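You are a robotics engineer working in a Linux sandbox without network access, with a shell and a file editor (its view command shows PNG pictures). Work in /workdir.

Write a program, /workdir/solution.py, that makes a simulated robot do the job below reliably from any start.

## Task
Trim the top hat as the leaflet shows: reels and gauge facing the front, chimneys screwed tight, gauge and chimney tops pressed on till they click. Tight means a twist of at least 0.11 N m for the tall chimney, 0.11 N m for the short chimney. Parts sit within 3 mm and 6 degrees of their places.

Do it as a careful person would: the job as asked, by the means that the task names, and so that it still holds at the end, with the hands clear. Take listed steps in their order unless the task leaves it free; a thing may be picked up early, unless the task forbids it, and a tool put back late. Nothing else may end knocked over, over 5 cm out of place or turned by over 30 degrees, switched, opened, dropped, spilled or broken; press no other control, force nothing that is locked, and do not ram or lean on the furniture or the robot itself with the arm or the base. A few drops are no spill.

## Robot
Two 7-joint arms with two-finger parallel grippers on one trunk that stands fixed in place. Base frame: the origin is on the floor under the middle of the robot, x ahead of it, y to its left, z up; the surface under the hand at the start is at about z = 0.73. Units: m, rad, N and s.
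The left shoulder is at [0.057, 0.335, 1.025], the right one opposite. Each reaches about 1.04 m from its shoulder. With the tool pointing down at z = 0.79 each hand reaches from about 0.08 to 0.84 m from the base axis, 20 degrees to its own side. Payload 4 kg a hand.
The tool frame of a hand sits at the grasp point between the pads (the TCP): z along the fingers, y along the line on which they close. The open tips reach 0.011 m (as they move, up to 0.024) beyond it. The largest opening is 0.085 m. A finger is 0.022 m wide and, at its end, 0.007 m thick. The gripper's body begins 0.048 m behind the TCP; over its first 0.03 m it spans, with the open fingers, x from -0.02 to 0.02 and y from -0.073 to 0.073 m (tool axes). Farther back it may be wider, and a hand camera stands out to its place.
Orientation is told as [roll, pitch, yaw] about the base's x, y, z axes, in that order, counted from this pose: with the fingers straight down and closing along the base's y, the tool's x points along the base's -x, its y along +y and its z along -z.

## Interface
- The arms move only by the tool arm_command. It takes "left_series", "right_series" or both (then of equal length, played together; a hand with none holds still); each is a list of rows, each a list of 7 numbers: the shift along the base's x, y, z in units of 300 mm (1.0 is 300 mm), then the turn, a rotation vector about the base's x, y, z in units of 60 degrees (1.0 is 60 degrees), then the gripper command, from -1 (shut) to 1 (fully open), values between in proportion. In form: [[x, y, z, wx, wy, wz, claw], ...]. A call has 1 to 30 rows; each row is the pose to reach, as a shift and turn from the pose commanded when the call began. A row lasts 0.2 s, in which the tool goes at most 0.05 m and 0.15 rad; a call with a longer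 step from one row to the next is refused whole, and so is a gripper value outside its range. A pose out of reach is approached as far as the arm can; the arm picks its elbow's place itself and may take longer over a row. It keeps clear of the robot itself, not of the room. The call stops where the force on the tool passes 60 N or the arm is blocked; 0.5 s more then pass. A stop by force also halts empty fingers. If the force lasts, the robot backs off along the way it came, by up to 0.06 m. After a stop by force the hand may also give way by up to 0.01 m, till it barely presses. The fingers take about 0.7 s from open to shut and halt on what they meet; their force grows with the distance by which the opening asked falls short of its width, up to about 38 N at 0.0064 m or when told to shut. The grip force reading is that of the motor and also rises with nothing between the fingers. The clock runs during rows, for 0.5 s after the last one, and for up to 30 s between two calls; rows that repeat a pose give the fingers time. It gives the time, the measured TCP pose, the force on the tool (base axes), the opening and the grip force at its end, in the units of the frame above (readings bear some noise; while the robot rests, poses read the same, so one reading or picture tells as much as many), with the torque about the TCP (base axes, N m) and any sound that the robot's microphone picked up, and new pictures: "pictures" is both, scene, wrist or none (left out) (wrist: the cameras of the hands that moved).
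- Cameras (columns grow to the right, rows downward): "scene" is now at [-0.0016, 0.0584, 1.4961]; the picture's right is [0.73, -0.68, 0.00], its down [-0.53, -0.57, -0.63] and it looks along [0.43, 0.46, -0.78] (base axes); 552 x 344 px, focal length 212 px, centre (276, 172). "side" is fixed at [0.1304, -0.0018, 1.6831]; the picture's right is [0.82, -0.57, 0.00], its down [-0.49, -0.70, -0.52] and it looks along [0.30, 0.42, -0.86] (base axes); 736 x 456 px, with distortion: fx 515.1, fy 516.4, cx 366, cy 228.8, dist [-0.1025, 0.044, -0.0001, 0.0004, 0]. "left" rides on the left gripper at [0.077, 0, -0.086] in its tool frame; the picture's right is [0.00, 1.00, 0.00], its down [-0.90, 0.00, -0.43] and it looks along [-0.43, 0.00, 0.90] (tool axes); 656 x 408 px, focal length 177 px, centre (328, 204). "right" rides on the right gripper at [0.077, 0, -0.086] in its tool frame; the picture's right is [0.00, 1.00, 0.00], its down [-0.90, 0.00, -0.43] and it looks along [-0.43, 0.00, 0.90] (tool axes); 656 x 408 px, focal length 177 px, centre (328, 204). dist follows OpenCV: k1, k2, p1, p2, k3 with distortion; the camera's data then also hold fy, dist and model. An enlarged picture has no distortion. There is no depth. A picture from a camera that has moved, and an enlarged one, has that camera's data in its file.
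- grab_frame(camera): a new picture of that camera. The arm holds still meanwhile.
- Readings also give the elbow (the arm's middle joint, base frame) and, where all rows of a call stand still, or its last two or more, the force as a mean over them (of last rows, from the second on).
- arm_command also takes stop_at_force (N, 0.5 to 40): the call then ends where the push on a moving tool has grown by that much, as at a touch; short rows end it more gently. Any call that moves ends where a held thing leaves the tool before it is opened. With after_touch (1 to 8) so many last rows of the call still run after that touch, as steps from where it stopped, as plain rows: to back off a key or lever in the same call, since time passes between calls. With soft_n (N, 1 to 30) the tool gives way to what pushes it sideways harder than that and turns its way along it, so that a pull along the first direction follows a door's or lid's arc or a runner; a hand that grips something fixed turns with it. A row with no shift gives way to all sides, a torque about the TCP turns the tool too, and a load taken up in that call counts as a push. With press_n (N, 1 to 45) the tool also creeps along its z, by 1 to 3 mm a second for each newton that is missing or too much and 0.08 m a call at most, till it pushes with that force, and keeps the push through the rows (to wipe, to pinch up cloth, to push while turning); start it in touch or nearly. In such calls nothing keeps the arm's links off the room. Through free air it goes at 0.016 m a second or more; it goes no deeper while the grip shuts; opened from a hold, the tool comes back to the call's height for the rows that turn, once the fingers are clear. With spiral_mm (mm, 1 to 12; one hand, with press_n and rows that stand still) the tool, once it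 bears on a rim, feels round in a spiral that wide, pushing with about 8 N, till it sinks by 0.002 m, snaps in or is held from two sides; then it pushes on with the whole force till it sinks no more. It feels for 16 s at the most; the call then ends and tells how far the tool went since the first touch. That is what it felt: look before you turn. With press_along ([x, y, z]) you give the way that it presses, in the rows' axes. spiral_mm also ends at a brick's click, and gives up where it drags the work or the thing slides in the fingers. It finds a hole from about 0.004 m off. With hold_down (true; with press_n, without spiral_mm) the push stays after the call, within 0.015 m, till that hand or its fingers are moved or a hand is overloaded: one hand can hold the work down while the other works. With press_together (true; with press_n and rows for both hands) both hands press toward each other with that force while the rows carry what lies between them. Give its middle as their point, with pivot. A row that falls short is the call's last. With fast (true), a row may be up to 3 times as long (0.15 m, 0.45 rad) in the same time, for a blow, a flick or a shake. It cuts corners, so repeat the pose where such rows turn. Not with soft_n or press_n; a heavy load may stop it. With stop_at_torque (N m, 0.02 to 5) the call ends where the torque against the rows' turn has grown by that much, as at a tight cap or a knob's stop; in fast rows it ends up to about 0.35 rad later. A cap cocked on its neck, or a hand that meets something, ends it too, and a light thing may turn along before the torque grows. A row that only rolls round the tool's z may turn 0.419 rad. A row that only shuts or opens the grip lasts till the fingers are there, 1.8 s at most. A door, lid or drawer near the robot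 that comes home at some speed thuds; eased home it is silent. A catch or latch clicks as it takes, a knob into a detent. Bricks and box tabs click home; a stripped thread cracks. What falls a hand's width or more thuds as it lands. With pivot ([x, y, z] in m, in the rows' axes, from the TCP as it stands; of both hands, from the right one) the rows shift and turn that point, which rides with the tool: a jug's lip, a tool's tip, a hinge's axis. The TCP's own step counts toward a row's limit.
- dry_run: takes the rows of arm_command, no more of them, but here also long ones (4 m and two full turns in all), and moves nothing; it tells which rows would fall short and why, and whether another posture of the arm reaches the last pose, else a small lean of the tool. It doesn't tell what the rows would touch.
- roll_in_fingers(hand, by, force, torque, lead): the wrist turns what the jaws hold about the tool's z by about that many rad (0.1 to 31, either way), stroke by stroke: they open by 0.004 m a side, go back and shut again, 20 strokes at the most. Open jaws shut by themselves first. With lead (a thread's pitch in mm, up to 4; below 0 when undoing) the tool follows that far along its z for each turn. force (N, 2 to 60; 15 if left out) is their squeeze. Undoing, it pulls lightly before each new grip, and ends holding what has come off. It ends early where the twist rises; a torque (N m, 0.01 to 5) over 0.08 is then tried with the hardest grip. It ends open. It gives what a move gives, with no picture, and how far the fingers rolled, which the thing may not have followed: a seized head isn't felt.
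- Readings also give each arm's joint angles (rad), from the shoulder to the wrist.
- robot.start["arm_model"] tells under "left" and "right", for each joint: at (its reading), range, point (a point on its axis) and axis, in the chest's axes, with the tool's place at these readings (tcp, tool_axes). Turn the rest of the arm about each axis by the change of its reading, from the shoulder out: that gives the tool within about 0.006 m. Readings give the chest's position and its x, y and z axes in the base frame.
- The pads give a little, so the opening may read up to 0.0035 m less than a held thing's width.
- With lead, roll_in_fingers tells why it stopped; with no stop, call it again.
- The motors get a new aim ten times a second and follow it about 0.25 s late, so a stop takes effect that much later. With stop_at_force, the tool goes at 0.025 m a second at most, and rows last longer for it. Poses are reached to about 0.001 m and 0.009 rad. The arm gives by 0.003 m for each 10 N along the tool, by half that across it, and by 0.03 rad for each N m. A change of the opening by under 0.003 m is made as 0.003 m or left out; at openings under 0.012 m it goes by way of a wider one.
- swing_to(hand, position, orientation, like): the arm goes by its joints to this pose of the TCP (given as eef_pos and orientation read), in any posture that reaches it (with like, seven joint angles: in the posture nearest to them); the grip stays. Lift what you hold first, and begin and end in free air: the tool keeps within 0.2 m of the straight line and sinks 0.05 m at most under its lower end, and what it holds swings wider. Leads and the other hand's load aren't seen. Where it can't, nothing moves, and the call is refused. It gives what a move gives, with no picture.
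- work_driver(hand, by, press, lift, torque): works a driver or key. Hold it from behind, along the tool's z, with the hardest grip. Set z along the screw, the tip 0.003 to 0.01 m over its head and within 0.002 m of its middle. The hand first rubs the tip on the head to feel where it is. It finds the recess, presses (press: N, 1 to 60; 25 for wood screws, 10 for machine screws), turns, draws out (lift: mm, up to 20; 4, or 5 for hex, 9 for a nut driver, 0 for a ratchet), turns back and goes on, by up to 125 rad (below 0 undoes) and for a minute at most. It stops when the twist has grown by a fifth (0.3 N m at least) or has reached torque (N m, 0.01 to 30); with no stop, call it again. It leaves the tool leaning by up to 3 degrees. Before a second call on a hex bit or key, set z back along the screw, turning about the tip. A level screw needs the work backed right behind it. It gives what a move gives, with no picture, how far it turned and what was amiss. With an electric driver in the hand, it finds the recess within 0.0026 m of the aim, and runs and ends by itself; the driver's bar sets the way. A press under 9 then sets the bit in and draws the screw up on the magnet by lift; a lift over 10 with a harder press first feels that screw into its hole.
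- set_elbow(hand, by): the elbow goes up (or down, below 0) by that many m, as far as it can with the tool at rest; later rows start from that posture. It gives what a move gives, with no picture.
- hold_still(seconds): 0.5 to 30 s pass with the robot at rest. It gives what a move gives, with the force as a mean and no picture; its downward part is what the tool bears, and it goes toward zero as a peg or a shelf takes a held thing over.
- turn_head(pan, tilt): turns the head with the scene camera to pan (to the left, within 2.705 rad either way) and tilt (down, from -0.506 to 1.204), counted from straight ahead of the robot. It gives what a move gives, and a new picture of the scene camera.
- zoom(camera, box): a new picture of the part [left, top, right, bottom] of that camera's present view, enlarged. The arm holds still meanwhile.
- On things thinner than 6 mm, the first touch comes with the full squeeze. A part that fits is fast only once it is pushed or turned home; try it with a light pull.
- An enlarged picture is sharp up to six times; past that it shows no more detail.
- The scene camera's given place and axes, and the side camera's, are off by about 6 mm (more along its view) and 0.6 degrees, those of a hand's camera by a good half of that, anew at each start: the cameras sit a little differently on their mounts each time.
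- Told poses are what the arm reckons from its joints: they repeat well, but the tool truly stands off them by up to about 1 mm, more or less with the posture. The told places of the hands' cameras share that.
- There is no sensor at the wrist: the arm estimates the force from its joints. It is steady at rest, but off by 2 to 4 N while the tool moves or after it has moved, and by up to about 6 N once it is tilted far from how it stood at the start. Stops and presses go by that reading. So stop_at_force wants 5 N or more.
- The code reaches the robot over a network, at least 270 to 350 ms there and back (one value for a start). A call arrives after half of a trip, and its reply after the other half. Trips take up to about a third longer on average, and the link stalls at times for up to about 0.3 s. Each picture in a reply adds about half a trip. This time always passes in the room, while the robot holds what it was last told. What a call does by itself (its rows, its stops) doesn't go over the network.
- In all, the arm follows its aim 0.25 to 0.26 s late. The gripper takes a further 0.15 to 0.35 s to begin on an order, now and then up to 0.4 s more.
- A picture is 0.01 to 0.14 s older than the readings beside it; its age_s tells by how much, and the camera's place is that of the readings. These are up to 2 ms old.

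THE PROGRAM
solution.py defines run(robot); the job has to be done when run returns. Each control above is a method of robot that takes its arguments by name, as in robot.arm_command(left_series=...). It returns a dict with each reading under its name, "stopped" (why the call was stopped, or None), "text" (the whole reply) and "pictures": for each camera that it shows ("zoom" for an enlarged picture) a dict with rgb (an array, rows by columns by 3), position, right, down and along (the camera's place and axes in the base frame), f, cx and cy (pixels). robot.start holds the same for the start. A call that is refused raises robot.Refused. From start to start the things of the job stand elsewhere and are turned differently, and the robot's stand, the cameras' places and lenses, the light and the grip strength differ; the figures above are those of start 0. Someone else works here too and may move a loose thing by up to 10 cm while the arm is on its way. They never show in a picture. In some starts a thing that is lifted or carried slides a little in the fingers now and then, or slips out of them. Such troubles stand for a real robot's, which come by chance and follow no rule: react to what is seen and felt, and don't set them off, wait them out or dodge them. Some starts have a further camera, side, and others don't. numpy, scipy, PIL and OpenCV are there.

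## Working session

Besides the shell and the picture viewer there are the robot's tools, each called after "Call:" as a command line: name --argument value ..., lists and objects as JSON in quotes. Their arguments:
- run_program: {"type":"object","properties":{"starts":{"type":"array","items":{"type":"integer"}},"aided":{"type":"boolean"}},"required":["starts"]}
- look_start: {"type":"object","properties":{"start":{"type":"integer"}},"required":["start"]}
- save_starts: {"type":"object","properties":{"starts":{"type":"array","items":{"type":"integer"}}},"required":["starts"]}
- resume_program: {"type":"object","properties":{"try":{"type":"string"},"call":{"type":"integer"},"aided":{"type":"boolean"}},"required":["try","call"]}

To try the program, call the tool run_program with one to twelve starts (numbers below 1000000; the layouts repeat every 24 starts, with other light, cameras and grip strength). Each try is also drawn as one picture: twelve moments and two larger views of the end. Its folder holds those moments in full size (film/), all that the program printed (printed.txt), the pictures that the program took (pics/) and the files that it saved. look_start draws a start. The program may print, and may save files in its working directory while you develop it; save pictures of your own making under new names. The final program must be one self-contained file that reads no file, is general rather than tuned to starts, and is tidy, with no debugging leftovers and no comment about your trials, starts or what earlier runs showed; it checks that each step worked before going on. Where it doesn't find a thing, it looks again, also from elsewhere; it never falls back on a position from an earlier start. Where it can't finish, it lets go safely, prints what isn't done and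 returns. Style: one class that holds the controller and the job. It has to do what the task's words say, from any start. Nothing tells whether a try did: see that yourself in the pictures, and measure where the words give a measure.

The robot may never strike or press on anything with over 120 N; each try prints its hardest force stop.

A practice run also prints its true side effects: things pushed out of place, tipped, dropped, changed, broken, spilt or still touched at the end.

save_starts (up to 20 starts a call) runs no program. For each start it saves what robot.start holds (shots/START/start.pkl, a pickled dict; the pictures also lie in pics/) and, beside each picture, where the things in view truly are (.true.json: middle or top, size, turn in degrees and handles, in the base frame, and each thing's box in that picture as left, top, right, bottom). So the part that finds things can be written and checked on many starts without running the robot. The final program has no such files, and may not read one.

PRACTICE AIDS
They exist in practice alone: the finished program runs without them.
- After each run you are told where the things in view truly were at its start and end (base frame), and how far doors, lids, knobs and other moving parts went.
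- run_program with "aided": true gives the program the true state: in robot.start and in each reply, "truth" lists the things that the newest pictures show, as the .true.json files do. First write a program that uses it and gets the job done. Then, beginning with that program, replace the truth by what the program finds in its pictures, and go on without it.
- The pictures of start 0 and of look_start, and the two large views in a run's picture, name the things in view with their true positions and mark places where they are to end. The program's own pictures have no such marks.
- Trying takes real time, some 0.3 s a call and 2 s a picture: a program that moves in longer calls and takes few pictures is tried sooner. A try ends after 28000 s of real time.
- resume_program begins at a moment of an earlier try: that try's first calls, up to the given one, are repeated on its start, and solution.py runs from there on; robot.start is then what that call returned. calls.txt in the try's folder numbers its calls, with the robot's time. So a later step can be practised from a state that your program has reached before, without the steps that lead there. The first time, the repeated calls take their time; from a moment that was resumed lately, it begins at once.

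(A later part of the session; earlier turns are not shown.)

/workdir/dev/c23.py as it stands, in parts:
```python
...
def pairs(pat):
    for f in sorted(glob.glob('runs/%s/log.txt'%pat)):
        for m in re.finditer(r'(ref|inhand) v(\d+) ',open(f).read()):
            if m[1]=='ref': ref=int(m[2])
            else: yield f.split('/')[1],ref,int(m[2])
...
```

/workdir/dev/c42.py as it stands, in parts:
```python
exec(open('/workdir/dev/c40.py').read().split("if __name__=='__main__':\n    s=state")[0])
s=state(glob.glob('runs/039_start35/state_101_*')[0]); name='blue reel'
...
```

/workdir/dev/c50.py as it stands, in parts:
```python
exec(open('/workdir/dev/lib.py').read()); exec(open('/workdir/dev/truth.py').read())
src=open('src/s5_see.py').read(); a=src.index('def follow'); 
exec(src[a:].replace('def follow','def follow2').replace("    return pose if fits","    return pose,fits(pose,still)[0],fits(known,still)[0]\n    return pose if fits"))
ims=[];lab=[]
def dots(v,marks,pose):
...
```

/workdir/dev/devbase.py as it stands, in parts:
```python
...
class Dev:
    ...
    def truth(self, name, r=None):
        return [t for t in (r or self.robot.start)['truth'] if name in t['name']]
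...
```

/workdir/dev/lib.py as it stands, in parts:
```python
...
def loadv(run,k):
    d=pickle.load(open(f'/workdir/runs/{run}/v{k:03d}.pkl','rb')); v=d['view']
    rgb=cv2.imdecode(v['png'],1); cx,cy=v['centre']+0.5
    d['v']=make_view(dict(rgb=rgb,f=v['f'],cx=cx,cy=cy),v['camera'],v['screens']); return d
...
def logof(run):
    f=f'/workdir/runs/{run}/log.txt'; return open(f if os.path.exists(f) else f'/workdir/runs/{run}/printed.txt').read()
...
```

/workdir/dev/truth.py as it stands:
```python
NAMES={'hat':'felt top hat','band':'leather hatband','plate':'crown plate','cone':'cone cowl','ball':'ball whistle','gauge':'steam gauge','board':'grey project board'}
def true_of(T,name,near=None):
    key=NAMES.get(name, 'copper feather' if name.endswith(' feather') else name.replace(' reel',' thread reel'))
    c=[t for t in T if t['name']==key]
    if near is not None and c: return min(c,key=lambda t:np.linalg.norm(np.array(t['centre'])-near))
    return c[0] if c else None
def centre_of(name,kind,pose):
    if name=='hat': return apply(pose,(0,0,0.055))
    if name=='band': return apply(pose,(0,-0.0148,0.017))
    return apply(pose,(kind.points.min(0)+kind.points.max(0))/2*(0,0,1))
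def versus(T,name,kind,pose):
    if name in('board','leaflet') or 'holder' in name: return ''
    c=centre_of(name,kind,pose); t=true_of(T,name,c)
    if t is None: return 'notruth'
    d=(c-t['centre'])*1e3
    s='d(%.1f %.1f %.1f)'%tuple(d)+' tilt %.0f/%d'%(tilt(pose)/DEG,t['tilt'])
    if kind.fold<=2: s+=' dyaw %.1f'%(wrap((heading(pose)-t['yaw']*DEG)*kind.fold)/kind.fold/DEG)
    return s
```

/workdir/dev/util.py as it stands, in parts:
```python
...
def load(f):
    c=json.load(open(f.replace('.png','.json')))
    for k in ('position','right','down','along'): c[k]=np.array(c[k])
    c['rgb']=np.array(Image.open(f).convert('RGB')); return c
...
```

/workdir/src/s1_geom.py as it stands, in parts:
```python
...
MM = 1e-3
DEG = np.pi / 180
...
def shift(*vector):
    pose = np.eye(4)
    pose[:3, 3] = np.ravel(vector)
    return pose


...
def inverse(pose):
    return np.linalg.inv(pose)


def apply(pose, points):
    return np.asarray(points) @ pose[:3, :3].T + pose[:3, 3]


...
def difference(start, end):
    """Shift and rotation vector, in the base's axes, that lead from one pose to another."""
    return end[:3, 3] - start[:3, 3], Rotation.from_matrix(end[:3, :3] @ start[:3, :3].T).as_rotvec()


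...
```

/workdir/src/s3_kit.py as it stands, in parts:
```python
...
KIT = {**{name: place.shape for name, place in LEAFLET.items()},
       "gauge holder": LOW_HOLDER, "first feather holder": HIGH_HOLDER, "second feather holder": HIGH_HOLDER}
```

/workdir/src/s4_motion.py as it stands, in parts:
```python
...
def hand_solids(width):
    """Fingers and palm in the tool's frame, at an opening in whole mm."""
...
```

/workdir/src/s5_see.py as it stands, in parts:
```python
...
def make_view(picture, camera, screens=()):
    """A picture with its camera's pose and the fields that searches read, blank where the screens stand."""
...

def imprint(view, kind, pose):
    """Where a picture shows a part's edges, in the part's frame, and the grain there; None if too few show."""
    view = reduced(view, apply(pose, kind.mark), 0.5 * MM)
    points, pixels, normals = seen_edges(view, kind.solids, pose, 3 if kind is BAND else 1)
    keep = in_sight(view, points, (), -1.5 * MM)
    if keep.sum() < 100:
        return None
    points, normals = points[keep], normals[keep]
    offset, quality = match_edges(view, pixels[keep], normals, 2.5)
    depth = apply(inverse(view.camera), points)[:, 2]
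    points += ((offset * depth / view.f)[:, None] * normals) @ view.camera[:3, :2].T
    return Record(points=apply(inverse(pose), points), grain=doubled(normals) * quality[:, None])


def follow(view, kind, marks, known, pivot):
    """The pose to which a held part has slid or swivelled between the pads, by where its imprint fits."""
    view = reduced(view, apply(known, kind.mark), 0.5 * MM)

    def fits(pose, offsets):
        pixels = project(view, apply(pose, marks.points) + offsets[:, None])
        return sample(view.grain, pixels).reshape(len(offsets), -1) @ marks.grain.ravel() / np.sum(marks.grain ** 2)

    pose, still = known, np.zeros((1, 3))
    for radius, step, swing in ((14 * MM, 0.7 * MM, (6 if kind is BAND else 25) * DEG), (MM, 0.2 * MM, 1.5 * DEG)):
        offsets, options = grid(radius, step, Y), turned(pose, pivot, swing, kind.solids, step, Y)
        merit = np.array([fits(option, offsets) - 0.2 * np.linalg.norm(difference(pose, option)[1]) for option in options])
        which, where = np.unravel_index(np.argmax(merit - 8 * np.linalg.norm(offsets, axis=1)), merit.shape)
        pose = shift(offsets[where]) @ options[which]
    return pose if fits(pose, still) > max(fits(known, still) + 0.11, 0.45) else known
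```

```bash
cd /workdir; cp -r src src_bak40; cat > dev/c51.py <<'E'
exec(open('/workdir/dev/lib.py').read()); exec(open('/workdir/dev/truth.py').read())
import re
# cache of reference / later pairs
out=[]
for run in sorted(glob.glob('runs/03[6-9]*')+glob.glob('runs/04*')):
    run=os.path.basename(run); ref=None
    for tag,k in re.findall(r'(ref|inhand) v(\d+)',logof(run)):
        d=loadv(run,int(k)); v=d['v']; h=d['held']; kind=KIT[h['name']]
        scr=hand_solids(round(d['width']/MM))
        v=make_view(dict(rgb=v.rgb,f=v.f,cx=v.centre[0]+.5,cy=v.centre[1]+.5),d['mount'],scr)
        t=true_of(d['truth'],h['name'],centre_of(h['name'],kind,d['tool']@h['pose']))
        c=t and apply(inverse(d['tool']),t['centre'])
        e=dict(rgb=v.rgb,f=v.f,cx=v.centre[0]+.5,cy=v.centre[1]+.5,mount=d['mount'],width=round(d['width']/MM),c=c,k=int(k),tilt=t and t['tilt'])
        if tag=='ref': ref=e; p0=h['pose']; continue
        if ref: out.append(dict(run=run,name=h['name'],p0=p0,ref=ref,now=e,slide=(e['c']-ref['c']) if e['c'] is not None and ref['c'] is not None else None))
pickle.dump(out,open('dev/pairs.pkl','wb')); print(len(out))
E
OMP_NUM_THREADS=1 python3 dev/c51.py
cat > dev/c52.py <<'E'
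exec(open('/workdir/dev/lib.py').read())
P=pickle.load(open('dev/pairs.pkl','rb'))
def V(e): return make_view(e,e['mount'],hand_solids(e['width']))
src=open('src/s5_see.py').read(); a=src.index('def follow'); 
exec(src[a:].replace('def follow','def follow2').replace("    return pose if fits","    return pose,fits(pose,still)[0],fits(known,still)[0]\n    return pose if fits"))
old=open('src_bak39/s5_see.py').read(); exec(old[old.index('def imprint'):old.index('def follow')].replace('def imprint','def imprint0'))
def union(a,b):
    if a is None: return b
    k=np.sqrt(np.sum(a.grain**2)/np.sum(b.grain**2))
    return Record(points=np.vstack([a.points,b.points]),grain=np.vstack([a.grain,b.grain]))
if __name__=='__main__':
  part=int(sys.argv[1])
  for i,p in enumerate(P):
    if i%2!=part: continue
    kind=KIT[p['name']]; r=V(p['ref']); v=V(p['now']); p0=p['p0']; m=shift(kind.mark)
    a=imprint(r,kind,p0); b=imprint0(r,kind,p0); out=''
    for q in (a,b,union(a,b)):
        if q is None: out+='| none'; continue
        pose,x,y=follow2(v,kind,q,p0,12*MM*Z)
        out+='| %4d %.2f %+.2f %-16s'%(len(q.points),y,x-y,' '.join('%.1f'%u for u in np.r_[difference(p0@m,pose@m)][[0,2,4]]/(MM,MM,DEG)))
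    print(p['run'][1:3],p['run'][9:].ljust(2),str(p['now']['k']).ljust(3),p['name'][:6].ljust(6),'%-10s'%('?' if p['slide'] is None else '%.1f %.1f'%tuple(p['slide'][[0,2]]*1e3)),out,flush=True)
E
(OMP_NUM_THREADS=1 python3 dev/c52.py 0 > /tmp/a0 & OMP_NUM_THREADS=1 python3 dev/c52.py 1 > /tmp/a1; wait); sort -k1,1 -k2,2n -k3,3n /tmp/a0 /tmp/a1 > /tmp/a; wc -l /tmp/a; awk '{ n=split($0,p,"|"); flag=0; for(i=2;i<=n;i++){split(p[i],q," "); if (q[3]+0>0.06 || q[2]+0<0.5) flag=1}; if(flag) print }' /tmp/a
```

```text
176
176 /tmp/a
36 1  84  cone   0.1 0.2    |  219 0.72 +0.02 0.0 0.5 0.0     |  500 0.32 +0.00 0.0 0.0 0.0     |  719 0.43 +0.00 0.0 0.2 0.0     
36 1  90  ball   -0.8 0.4   |  157 0.87 +0.01 0.0 0.0 1.5     |  500 0.44 +0.02 -0.3 -0.0 -3.6  |  657 0.49 +0.01 -0.0 -0.0 -1.5  
36 1  96  gauge  -0.8 -0.0  |  183 0.55 +0.01 -0.1 0.2 -0.7   |  500 0.43 +0.06 -0.8 0.2 -4.5   |  683 0.45 +0.04 -0.6 -0.0 -4.5  
36 1  101 gauge  0.1 0.2    |  150 1.19 +0.12 -0.7 0.0 0.0    |  500 0.75 +0.04 -0.7 -0.8 -3.3  |  650 0.79 +0.05 -0.9 -0.3 -2.2  
37 2  82  cone   -0.2 0.5   |  252 0.71 +0.04 0.3 -0.1 0.0    |  500 0.38 +0.00 0.0 0.0 0.0     |  752 0.48 +0.00 0.2 0.0 0.0     
37 2  94  gauge  -0.4 1.5   |  328 0.85 +0.01 -0.0 0.2 0.5    |  500 0.43 +0.02 -0.0 0.0 1.2    |  828 0.55 +0.01 -0.0 0.0 1.0    
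38 9  26  band   -2.2 5.6   |  893 0.41 +0.59 -3.3 5.9 -3.5   |  500 0.56 +0.36 -3.3 5.9 -3.5   | 1393 0.47 +0.49 -3.3 5.9 -3.5   
38 9  43  right  -0.5 0.2   |  520 0.69 +0.03 -0.7 -0.0 -0.7  |  403 0.38 +0.02 0.0 -0.7 0.0    |  923 0.50 +0.02 0.0 -0.7 0.0    
39 27 33  band   -0.4 0.5   |  751 0.77 +0.17 -0.4 0.8 -0.5   |  500 0.56 +0.07 -0.5 0.9 -0.5   | 1251 0.66 +0.12 -0.5 0.9 -0.5   
39 27 57  blue r -0.2 -0.6  |  385 0.53 +0.02 -0.9 0.4 -2.3   |  500 0.48 +0.01 -0.9 0.7 0.0    |  885 0.50 +0.00 0.0 0.0 0.0     
39 27 58  blue r 0.2 -0.2   |  385 0.53 +0.01 -0.0 -0.0 -0.8  |  500 0.47 +0.01 0.0 0.0 0.7     |  885 0.49 +0.00 0.0 0.0 0.0     
39 30 36  band   -1.2 6.0   |  747 0.38 +0.63 -2.5 5.2 -2.6   |  500 0.54 +0.32 -2.7 5.6 -2.9   | 1247 0.46 +0.48 -2.5 5.2 -2.6   
39 32 33  band   -1.2 1.5   |  754 0.47 +0.41 -1.5 3.0 -1.5   |  500 0.40 +0.26 -1.7 3.1 -1.7   | 1254 0.43 +0.32 -1.7 3.1 -1.7   
39 32 103 gauge  -0.2 0.3   |  308 0.72 +0.08 1.8 -0.2 4.1    |  500 0.54 +0.00 0.0 0.0 0.0     |  808 0.58 +0.00 0.0 0.0 0.0     
39 32 109 right  0.4 -0.2   | none|   30 0.25 +0.04 0.3 1.2 -2.1    |   30 0.25 +0.04 0.3 1.2 -2.1    
39 32 115 left f -0.6 -0.2  |  650 0.92 +0.00 0.6 -0.2 0.6    |  500 0.47 +0.02 0.7 -0.7 0.7    | 1150 0.65 +0.01 0.7 -0.7 0.7    
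39 35 26  band   0.0 0.9    |  759 0.84 +0.15 -0.5 1.0 -0.6   |  500 0.84 +0.01 -0.8 1.8 -1.1   | 1259 0.84 +0.08 -0.5 1.0 -0.6   
39 35 46  blue r -0.5 0.3   |  487 0.94 +0.09 -1.4 0.0 -3.8   |  500 0.75 +0.01 0.7 -0.7 0.0    |  987 0.83 +0.01 0.7 -0.7 0.0    
39 35 81  cone   -0.3 0.2   |  255 0.87 +0.02 -0.7 0.7 0.0    |  500 0.41 +0.09 -2.9 3.8 -7.1   |  755 0.54 +0.02 0.0 -0.5 0.0    
39 35 83  cone   -0.8 -0.1  |  255 0.33 +0.42 -0.4 -0.1 -7.1  |  500 0.26 +0.17 -0.9 0.7 -11.5  |  755 0.28 +0.22 -0.6 0.1 -7.9   
40 28 36  red re 1.1 0.3    |  430 0.90 +0.13 -1.3 0.8 -0.5   |  500 0.95 +0.05 -0.1 -0.7 -1.4  |  930 0.93 +0.07 -0.3 -0.5 -1.4  
40 28 53  blue r 0.2 -0.7   |  403 0.80 +0.12 -4.3 3.5 -3.3   |  500 0.61 +0.00 0.0 -0.2 0.0    |  903 0.68 +0.01 0.2 -0.0 0.8    
40 28 55  blue r 0.5 0.4    |  403 0.76 +0.17 -3.4 2.3 -3.8   |  500 0.63 +0.01 0.0 -0.2 0.0    |  903 0.68 +0.01 -0.7 0.7 0.0    
40 28 57  blue r 0.1 -0.5   |  403 0.53 +0.01 0.0 -0.0 2.3    |  500 0.25 +0.03 -0.9 0.0 0.0    |  903 0.36 +0.02 -0.7 0.0 0.0    
40 28 58  blue r 0.6 -0.9   |  403 0.56 +0.00 0.0 0.0 0.0     |  500 0.28 +0.01 0.0 -0.7 0.0    |  903 0.38 +0.00 -0.2 0.0 0.0    
40 28 59  blue r 0.1 0.2    |  403 0.73 +0.20 -3.5 2.6 -4.5   |  500 0.63 +0.01 -0.0 0.0 -0.7   |  903 0.67 +0.03 -0.2 0.0 -1.5   
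40 28 61  blue r 0.8 -0.1   |  403 0.54 +0.01 -0.4 0.2 -0.7   |  500 0.27 +0.00 -0.2 0.0 0.0    |  903 0.37 +0.00 0.0 0.0 0.0     
40 28 62  blue r 0.4 -0.3   |  403 0.54 +0.00 0.0 0.0 0.0     |  500 0.29 +0.00 0.0 0.0 0.0     |  903 0.38 +0.00 0.0 0.0 0.0     
40 28 63  blue r 0.3 -0.9   |  403 0.68 +0.17 -3.7 3.0 -4.5   |  500 0.64 +0.03 -0.5 1.0 -0.7   |  903 0.66 +0.04 -0.0 0.3 -0.7   
40 28 67  blue r 0.0 -0.6   |  374 0.82 +0.13 -4.2 3.4 -3.3   |  500 0.73 +0.01 0.4 -0.6 0.0    |  874 0.76 +0.01 0.2 -0.2 0.7    
40 28 69  blue r -1.2 0.2   |  374 0.76 +0.21 -4.2 3.4 -3.3   |  500 0.72 +0.01 -0.2 0.0 0.0    |  874 0.73 +0.02 -0.7 0.5 0.0    
40 28 71  blue r -0.7 -0.3  |  374 0.57 +0.00 -0.2 0.0 0.0    |  500 0.35 +0.02 -0.7 0.0 0.0    |  874 0.43 +0.01 -0.7 0.2 0.0    
40 28 72  blue r -0.5 0.4   |  374 0.74 +0.23 -4.2 3.4 -3.3   |  500 0.72 +0.01 0.0 -0.2 0.0    |  874 0.73 +0.02 -0.7 0.3 -0.7   
40 28 74  blue r 0.1 -0.4   |  374 0.57 +0.00 -0.2 0.0 0.0    |  500 0.34 +0.02 -0.7 0.0 0.0    |  874 0.42 +0.01 -0.7 0.2 0.0    
40 28 75  blue r -0.2 0.4   |  374 0.57 +0.01 -0.2 0.0 0.0    |  500 0.35 +0.02 -0.7 0.0 0.0    |  874 0.43 +0.01 -0.7 0.2 0.0    
40 28 76  blue r -1.1 -0.2  |  374 0.73 +0.15 -4.2 3.4 -3.3   |  500 0.67 +0.01 0.2 -0.4 0.0    |  874 0.70 +0.00 0.0 0.0 0.0     
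40 28 82  blue r -0.1 0.1   |  403 0.79 +0.15 -4.3 3.4 -3.3   |  500 0.71 +0.01 -0.7 0.7 0.0    |  903 0.74 +0.02 -0.7 0.7 0.0    
40 28 84  blue r 0.1 -0.0   |  403 0.56 +0.00 -0.0 0.0 -0.8   |  500 0.30 +0.25 -13.3 -9.9 -18.7|  903 0.40 +0.00 0.0 0.0 0.0     
40 28 85  blue r -0.3 -0.5  |  403 0.78 +0.19 -3.7 2.8 -4.0   |  500 0.73 +0.01 -0.0 0.0 -0.8   |  903 0.75 +0.01 -0.2 0.2 -0.8   
40 28 87  blue r -0.3 0.1   |  403 0.56 +0.01 -0.0 0.0 -0.8   |  500 0.27 +0.29 -12.5 -10.7 -19.2|  903 0.38 +0.01 -0.7 0.2 0.0    
40 28 88  blue r -0.3 -0.0  |  403 0.56 +0.00 -0.0 0.0 -0.8   |  500 0.28 +0.29 -13.3 -9.7 -18.7|  903 0.38 +0.00 -0.2 -0.2 0.0   
40 28 89  blue r -0.2 -0.1  |  403 0.73 +0.14 -3.7 3.0 -4.0   |  500 0.69 +0.01 -0.7 1.4 0.0    |  903 0.71 +0.02 -0.0 0.2 -0.8   
40 28 93  blue r 0.5 0.3    |  397 0.81 +0.12 -3.6 2.6 -3.4   |  500 0.70 +0.00 -0.2 0.0 0.0    |  897 0.74 +0.01 -0.0 0.2 0.7    
40 28 95  blue r 0.1 -0.3   |  397 0.75 +0.21 -3.4 2.4 -3.4   |  500 0.71 +0.01 -0.2 0.0 0.0    |  897 0.72 +0.02 -0.7 0.5 -0.7   
40 28 97  blue r 0.3 -0.4   |  397 0.56 +0.02 -1.4 2.1 0.0    |  500 0.32 +0.23 -13.6 -9.7 -20.8|  897 0.41 +0.00 -0.2 0.0 0.0    
40 28 98  blue r 0.3 -0.1   |  397 0.75 +0.20 -3.4 2.4 -3.4   |  500 0.72 +0.01 -0.2 0.0 -0.7   |  897 0.73 +0.02 -0.7 0.7 -0.7   
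40 28 100 blue r 0.5 -0.2   |  397 0.56 +0.01 -0.0 -0.0 2.1   |  500 0.32 +0.23 -13.6 -9.7 -20.8|  897 0.41 +0.00 -0.2 0.0 0.0    
40 28 101 blue r 0.2 -0.8   |  397 0.72 +0.14 -4.1 3.4 -3.7   |  500 0.67 +0.00 0.0 0.2 0.0     |  897 0.69 +0.01 0.0 0.2 0.0     
40 29 34  red re 0.7 0.1    |  423 0.96 +0.12 0.0 0.7 0.0     |  500 0.84 +0.09 0.7 0.0 0.0     |  923 0.89 +0.10 0.5 0.2 0.0     
40 29 46  green  -0.2 0.1   |  395 0.99 +0.11 -3.9 3.0 -3.8   |  500 0.71 +0.00 0.0 0.0 0.0     |  895 0.79 +0.00 0.0 0.0 0.0     
40 29 48  green  0.7 0.0    |  395 0.99 +0.11 -3.9 3.0 -3.8   |  500 0.70 +0.00 0.0 0.0 0.0     |  895 0.78 +0.00 0.0 0.0 0.0     
40 29 53  blue r 0.8 0.8    |  379 0.68 +0.19 -4.1 3.6 -3.5   |  500 0.67 +0.01 0.0 -0.2 0.0    |  879 0.67 +0.00 -0.2 0.0 0.0    
40 29 55  blue r -0.7 -0.1  |  379 0.75 +0.16 -3.5 2.7 -5.5   |  500 0.71 +0.01 -0.2 0.0 -0.7   |  879 0.73 +0.01 0.0 0.0 -0.7    
40 29 57  blue r -0.5 -0.5  |  379 0.53 +0.02 -0.2 0.5 -0.7   |  500 0.38 +0.00 -0.2 0.0 0.0    |  879 0.43 +0.00 0.0 0.0 0.0     
40 29 58  blue r -0.3 0.0   |  379 0.52 +0.03 -0.4 0.5 -1.5   |  500 0.37 +0.00 -0.2 0.0 0.0    |  879 0.42 +0.00 0.0 0.0 0.0     
40 29 59  blue r 0.1 0.5    |  379 0.51 +0.04 -0.9 0.7 -2.3   |  500 0.41 +0.01 -0.8 0.4 -0.7   |  879 0.45 +0.02 -1.1 0.4 -3.0   
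40 29 60  blue r -0.0 0.6   |  379 0.75 +0.17 -3.5 2.7 -5.5   |  500 0.71 +0.02 0.0 -0.2 -1.5   |  879 0.72 +0.02 0.0 0.0 -1.5    
40 29 62  blue r 0.5 -0.4   |  379 0.52 +0.03 -0.4 0.5 -1.5   |  500 0.38 +0.16 -6.7 -3.6 -23.7 |  879 0.43 +0.00 0.0 0.0 0.0     
40 29 63  blue r 0.1 0.2    |  379 0.52 +0.02 0.7 0.0 0.0     |  500 0.38 +0.00 0.0 0.0 0.0     |  879 0.43 +0.00 0.0 0.0 0.0     
40 29 64  blue r 0.1 -0.6   |  379 0.78 +0.07 0.0 0.0 -2.3    |  500 0.69 +0.05 0.0 -0.2 -2.3   |  879 0.72 +0.06 0.0 -0.2 -2.3   
40 29 67  blue r -0.4 0.1   |  408 0.72 +0.17 -3.8 3.2 -3.3   |  500 0.69 +0.01 -0.2 0.0 0.0    |  908 0.70 +0.01 -0.5 0.5 0.0    
40 29 69  blue r -0.4 0.1   |  408 0.78 +0.16 -3.6 3.0 -3.3   |  500 0.72 +0.00 0.0 -0.0 0.8    |  908 0.74 +0.01 0.2 -0.0 0.8    
40 29 71  blue r 0.0 -0.4   |  408 0.54 +0.00 0.0 0.0 0.0     |  500 0.31 +0.18 -8.5 -2.0 -25.0 |  908 0.39 +0.01 -0.4 0.0 0.0    
40 29 72  blue r -0.2 -0.6  |  408 0.54 +0.00 0.0 0.0 0.0     |  500 0.31 +0.01 -0.7 0.2 0.0    |  908 0.39 +0.00 -0.2 0.0 0.0    
40 29 73  blue r -0.6 -0.5  |  408 0.40 +0.33 -14.4 9.2 -22.4 |  500 0.28 +0.23 -5.9 -2.0 -23.5 |  908 0.32 +0.12 -2.3 1.4 -6.8   
40 29 74  blue r -0.4 0.4   |  408 0.54 +0.38 -3.2 2.3 -8.6   |  500 0.51 +0.20 -0.2 0.0 -5.3   |  908 0.52 +0.18 -0.0 0.0 -4.5   
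40 29 76  blue r -1.5 -3.3  |  408 0.27 +0.47 -10.1 3.5 -14.1 |  500 0.24 +0.31 -6.6 0.1 -13.1  |  908 0.25 +0.34 -7.7 1.5 -13.1  
40 29 77  blue r -1.4 -3.5  |  408 0.23 +0.41 -9.2 1.7 -15.9  |  500 0.22 +0.26 -7.3 0.8 -13.6  |  908 0.23 +0.30 -7.7 1.5 -13.1  
40 29 78  blue r -0.8 -3.2  |  408 0.27 +0.54 -4.2 -0.4 -8.3  |  500 0.41 +0.30 -1.4 -2.1 -4.5  |  908 0.36 +0.36 -1.4 -2.1 -4.5  
40 29 81  blue r -0.9 0.3   |  407 0.69 +0.22 -3.7 3.2 -3.3   |  500 0.66 +0.00 0.0 -0.2 0.0    |  907 0.67 +0.01 -0.7 0.7 0.0    
40 29 83  blue r -1.0 0.3   |  407 0.51 +0.44 -3.5 2.9 -8.6   |  500 0.46 +0.21 -0.2 0.0 -6.0   |  907 0.48 +0.21 0.0 0.0 -5.3    
40 29 85  blue r 0.4 -0.4   |  407 0.31 +0.41 -9.8 7.1 -15.9  |  500 0.23 +0.27 -4.2 0.1 -15.9  |  907 0.26 +0.28 -6.4 3.5 -14.6  
40 29 86  blue r 0.1 -0.1   |  407 0.32 +0.18 0.0 0.7 -2.3    |  500 0.20 +0.24 -4.9 -2.7 -22.7 |  907 0.24 +0.16 -1.8 1.6 -5.3   
40 29 87  blue r -0.0 -0.6  |  407 0.30 +0.42 -9.9 7.0 -16.4  |  500 0.23 +0.28 -4.4 0.0 -16.7  |  907 0.25 +0.29 -6.9 3.7 -15.9  
40 29 88  blue r -0.1 -0.9  |  407 0.51 +0.43 -3.5 2.9 -8.6   |  500 0.50 +0.26 -0.2 0.2 -5.3   |  907 0.50 +0.29 -0.2 0.2 -5.3   
40 29 90  blue r 0.1 -0.7   |  407 0.29 +0.44 -9.2 7.0 -14.1  |  500 0.23 +0.27 -3.5 -0.6 -15.9 |  907 0.25 +0.31 -7.2 4.9 -14.1  
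40 29 91  blue r -0.1 -0.2  |  407 0.28 +0.43 -8.7 6.2 -14.6  |  500 0.23 +0.27 -3.7 -0.0 -15.1 |  907 0.25 +0.31 -6.0 3.4 -14.1  
40 29 92  blue r -0.3 -0.8  |  407 0.41 +0.46 -3.5 2.8 -9.1   |  500 0.45 +0.31 -0.2 0.2 -6.1   |  907 0.43 +0.34 0.0 0.0 -5.3    
40 29 95  blue r -0.6 -0.3  |  407 0.68 +0.17 -3.6 2.7 -3.3   |  500 0.64 +0.01 -0.2 0.0 0.0    |  907 0.65 +0.02 -0.7 0.7 0.0    
40 29 97  blue r 0.9 0.1    |  407 0.63 +0.25 -3.0 2.3 -6.8   |  500 0.56 +0.09 -0.0 0.2 -3.8   |  907 0.58 +0.11 -0.0 0.7 -3.0   
40 29 99  blue r 1.5 -0.3   |  407 0.35 +0.37 -12.0 8.6 -17.2 |  500 0.23 +0.23 -5.6 0.0 -17.7  |  907 0.27 +0.21 -5.1 -1.0 -18.2 
40 29 100 blue r 0.7 -1.2   |  407 0.37 +0.13 -0.0 0.7 -2.3   |  500 0.19 +0.25 -7.0 -0.7 -22.2 |  907 0.25 +0.22 -7.2 -0.2 -21.5 
40 29 137 cone   -0.2 0.1   |  261 0.65 +0.02 0.5 -0.3 0.0    |  500 0.47 +0.00 0.0 -0.2 0.0    |  761 0.52 +0.00 0.0 0.0 0.0     
40 29 143 ball   -0.6 1.6   |  128 0.78 +0.16 0.0 0.9 0.0     |  500 0.45 +0.12 -0.2 1.4 -1.5   |  628 0.49 +0.13 -0.2 1.4 -1.5   
40 29 145 ball   -1.4 3.0   |  128 0.76 +0.16 0.0 0.7 0.0     |  500 0.44 +0.14 -0.5 1.8 -2.8   |  628 0.47 +0.13 -0.2 1.4 -2.0   
40 29 147 ball   -0.8 2.4   |  128 0.68 +0.25 0.5 0.4 0.0     |  500 0.39 +0.12 -0.1 1.4 -0.8   |  628 0.42 +0.14 -0.1 1.4 -0.8   
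40 29 148 ball   -1.0 2.1   |  128 0.64 +0.18 -0.3 1.4 -2.8   |  500 0.40 +0.13 -0.4 1.6 -3.5   |  628 0.42 +0.14 -0.3 1.4 -2.8   
40 29 149 ball   -0.6 3.2   |  128 0.64 +0.25 0.7 0.2 0.0     |  500 0.41 +0.12 0.0 1.4 0.0     |  628 0.44 +0.13 0.0 1.4 0.0     
40 29 150 ball   -0.6 2.1   |  128 0.82 +0.10 -0.2 0.9 0.0    |  500 0.48 +0.10 -0.3 1.4 -2.8   |  628 0.52 +0.10 0.0 0.9 -1.5    
40 29 152 ball   -1.2 2.2   |  128 0.69 +0.16 0.3 0.7 2.8     |  500 0.43 +0.11 0.4 0.7 -2.8    |  628 0.46 +0.12 -0.3 1.4 -2.8   
40 29 153 ball   -0.7 2.4   |  128 0.55 +0.31 1.4 -0.7 0.0    |  500 0.42 +0.11 0.7 0.7 0.0     |  628 0.44 +0.13 0.7 0.7 0.0     
40 29 154 ball   -27.9 13.6 |  128 0.00 +0.00 0.0 0.0 0.0     |  500 0.00 +0.00 0.0 0.0 0.0     |  628 0.00 +0.00 0.0 0.0 0.0     
40 29 164 ball   -0.1 -0.1  |  145 0.79 +0.03 0.8 -0.7 -1.5   |  500 0.45 +0.02 -0.1 -0.1 -2.8  |  645 0.50 +0.01 0.1 -0.0 -0.8   
40 29 165 ball   -0.4 -0.1  |  145 0.78 +0.04 1.1 -1.5 -2.8   |  500 0.45 +0.02 -0.1 -0.1 -2.8  |  645 0.49 +0.02 0.1 -0.0 -1.5   
40 29 170 gauge  0.2 -0.5   |  307 0.70 +0.13 2.5 -1.3 3.6    |  500 0.50 +0.01 0.5 0.1 1.8     |  807 0.55 +0.04 2.5 -1.3 3.6    
40 29 172 gauge  0.0 -4.3   |  307 -0.01 +0.76 2.4 2.0 -3.6    |  500 0.12 +0.42 1.0 1.6 -7.1    |  807 0.09 +0.45 1.4 1.2 -7.1    
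40 29 174 gauge  -0.7 -4.9  |  307 -0.12 +0.98 3.1 2.0 -3.6    |  500 0.07 +0.59 4.0 0.2 -4.9    |  807 0.03 +0.67 2.6 2.5 -3.6    
40 34 47  band   -0.1 3.1   |  843 0.48 +0.41 -1.3 3.2 -1.4   |  500 0.59 +0.21 -1.4 3.4 -1.7   | 1343 0.53 +0.32 -1.3 3.2 -1.4   
40 34 72  blue r -0.6 -0.0  |  378 0.81 +0.07 -4.3 3.5 -3.3   |  500 0.75 +0.01 0.0 -0.0 0.7    |  878 0.77 +0.01 0.2 -0.2 0.7    
40 34 77  purple -1.0 -2.6  |  376 0.22 +0.73 0.0 -3.5 1.8    |  500 0.34 +0.40 -1.4 -1.4 2.3   |  876 0.30 +0.51 -0.5 -2.8 1.8   
40 34 94  tall c -0.8 -0.1  |  672 0.69 +0.17 0.3 0.8 1.1     |  500 0.69 +0.08 0.0 0.9 0.8     | 1172 0.69 +0.13 0.3 0.8 1.1     
40 34 103 cone   -0.4 1.0   |  243 0.78 +0.01 0.0 0.2 0.0     |  500 0.42 +0.00 0.1 -0.2 0.8    |  743 0.52 +0.00 0.0 0.0 0.0     
40 34 109 ball   -0.0 -0.6  |  141 0.83 +0.02 -0.9 0.9 0.0    |  500 0.49 +0.07 -2.2 -0.2 -8.3  |  641 0.53 +0.02 -1.1 1.1 0.0    
40 34 115 gauge  -1.2 -0.6  |  155 1.05 +0.10 1.9 -3.5 -1.3   |  500 0.41 +0.07 1.6 -3.5 -2.6   |  655 0.49 +0.08 1.8 -3.7 -2.6   
40 35 26  band   -0.2 1.3   |  758 0.86 +0.11 -0.5 0.9 -0.5   |  500 0.75 +0.05 -0.5 1.1 -0.5   | 1258 0.81 +0.08 -0.5 0.9 -0.5   
40 35 78  cone   0.3 -0.6   |  252 0.76 +0.07 -1.2 1.2 0.0    |  500 0.39 +0.09 -2.7 3.5 -6.2   |  752 0.50 +0.03 -0.4 -0.1 0.0   
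40 35 90  gauge  -1.4 0.6   |  353 0.76 +0.22 -4.5 5.7 -1.5   |  500 0.49 +0.11 -2.4 4.8 1.8    |  853 0.55 +0.09 -2.2 2.8 -0.4   
```

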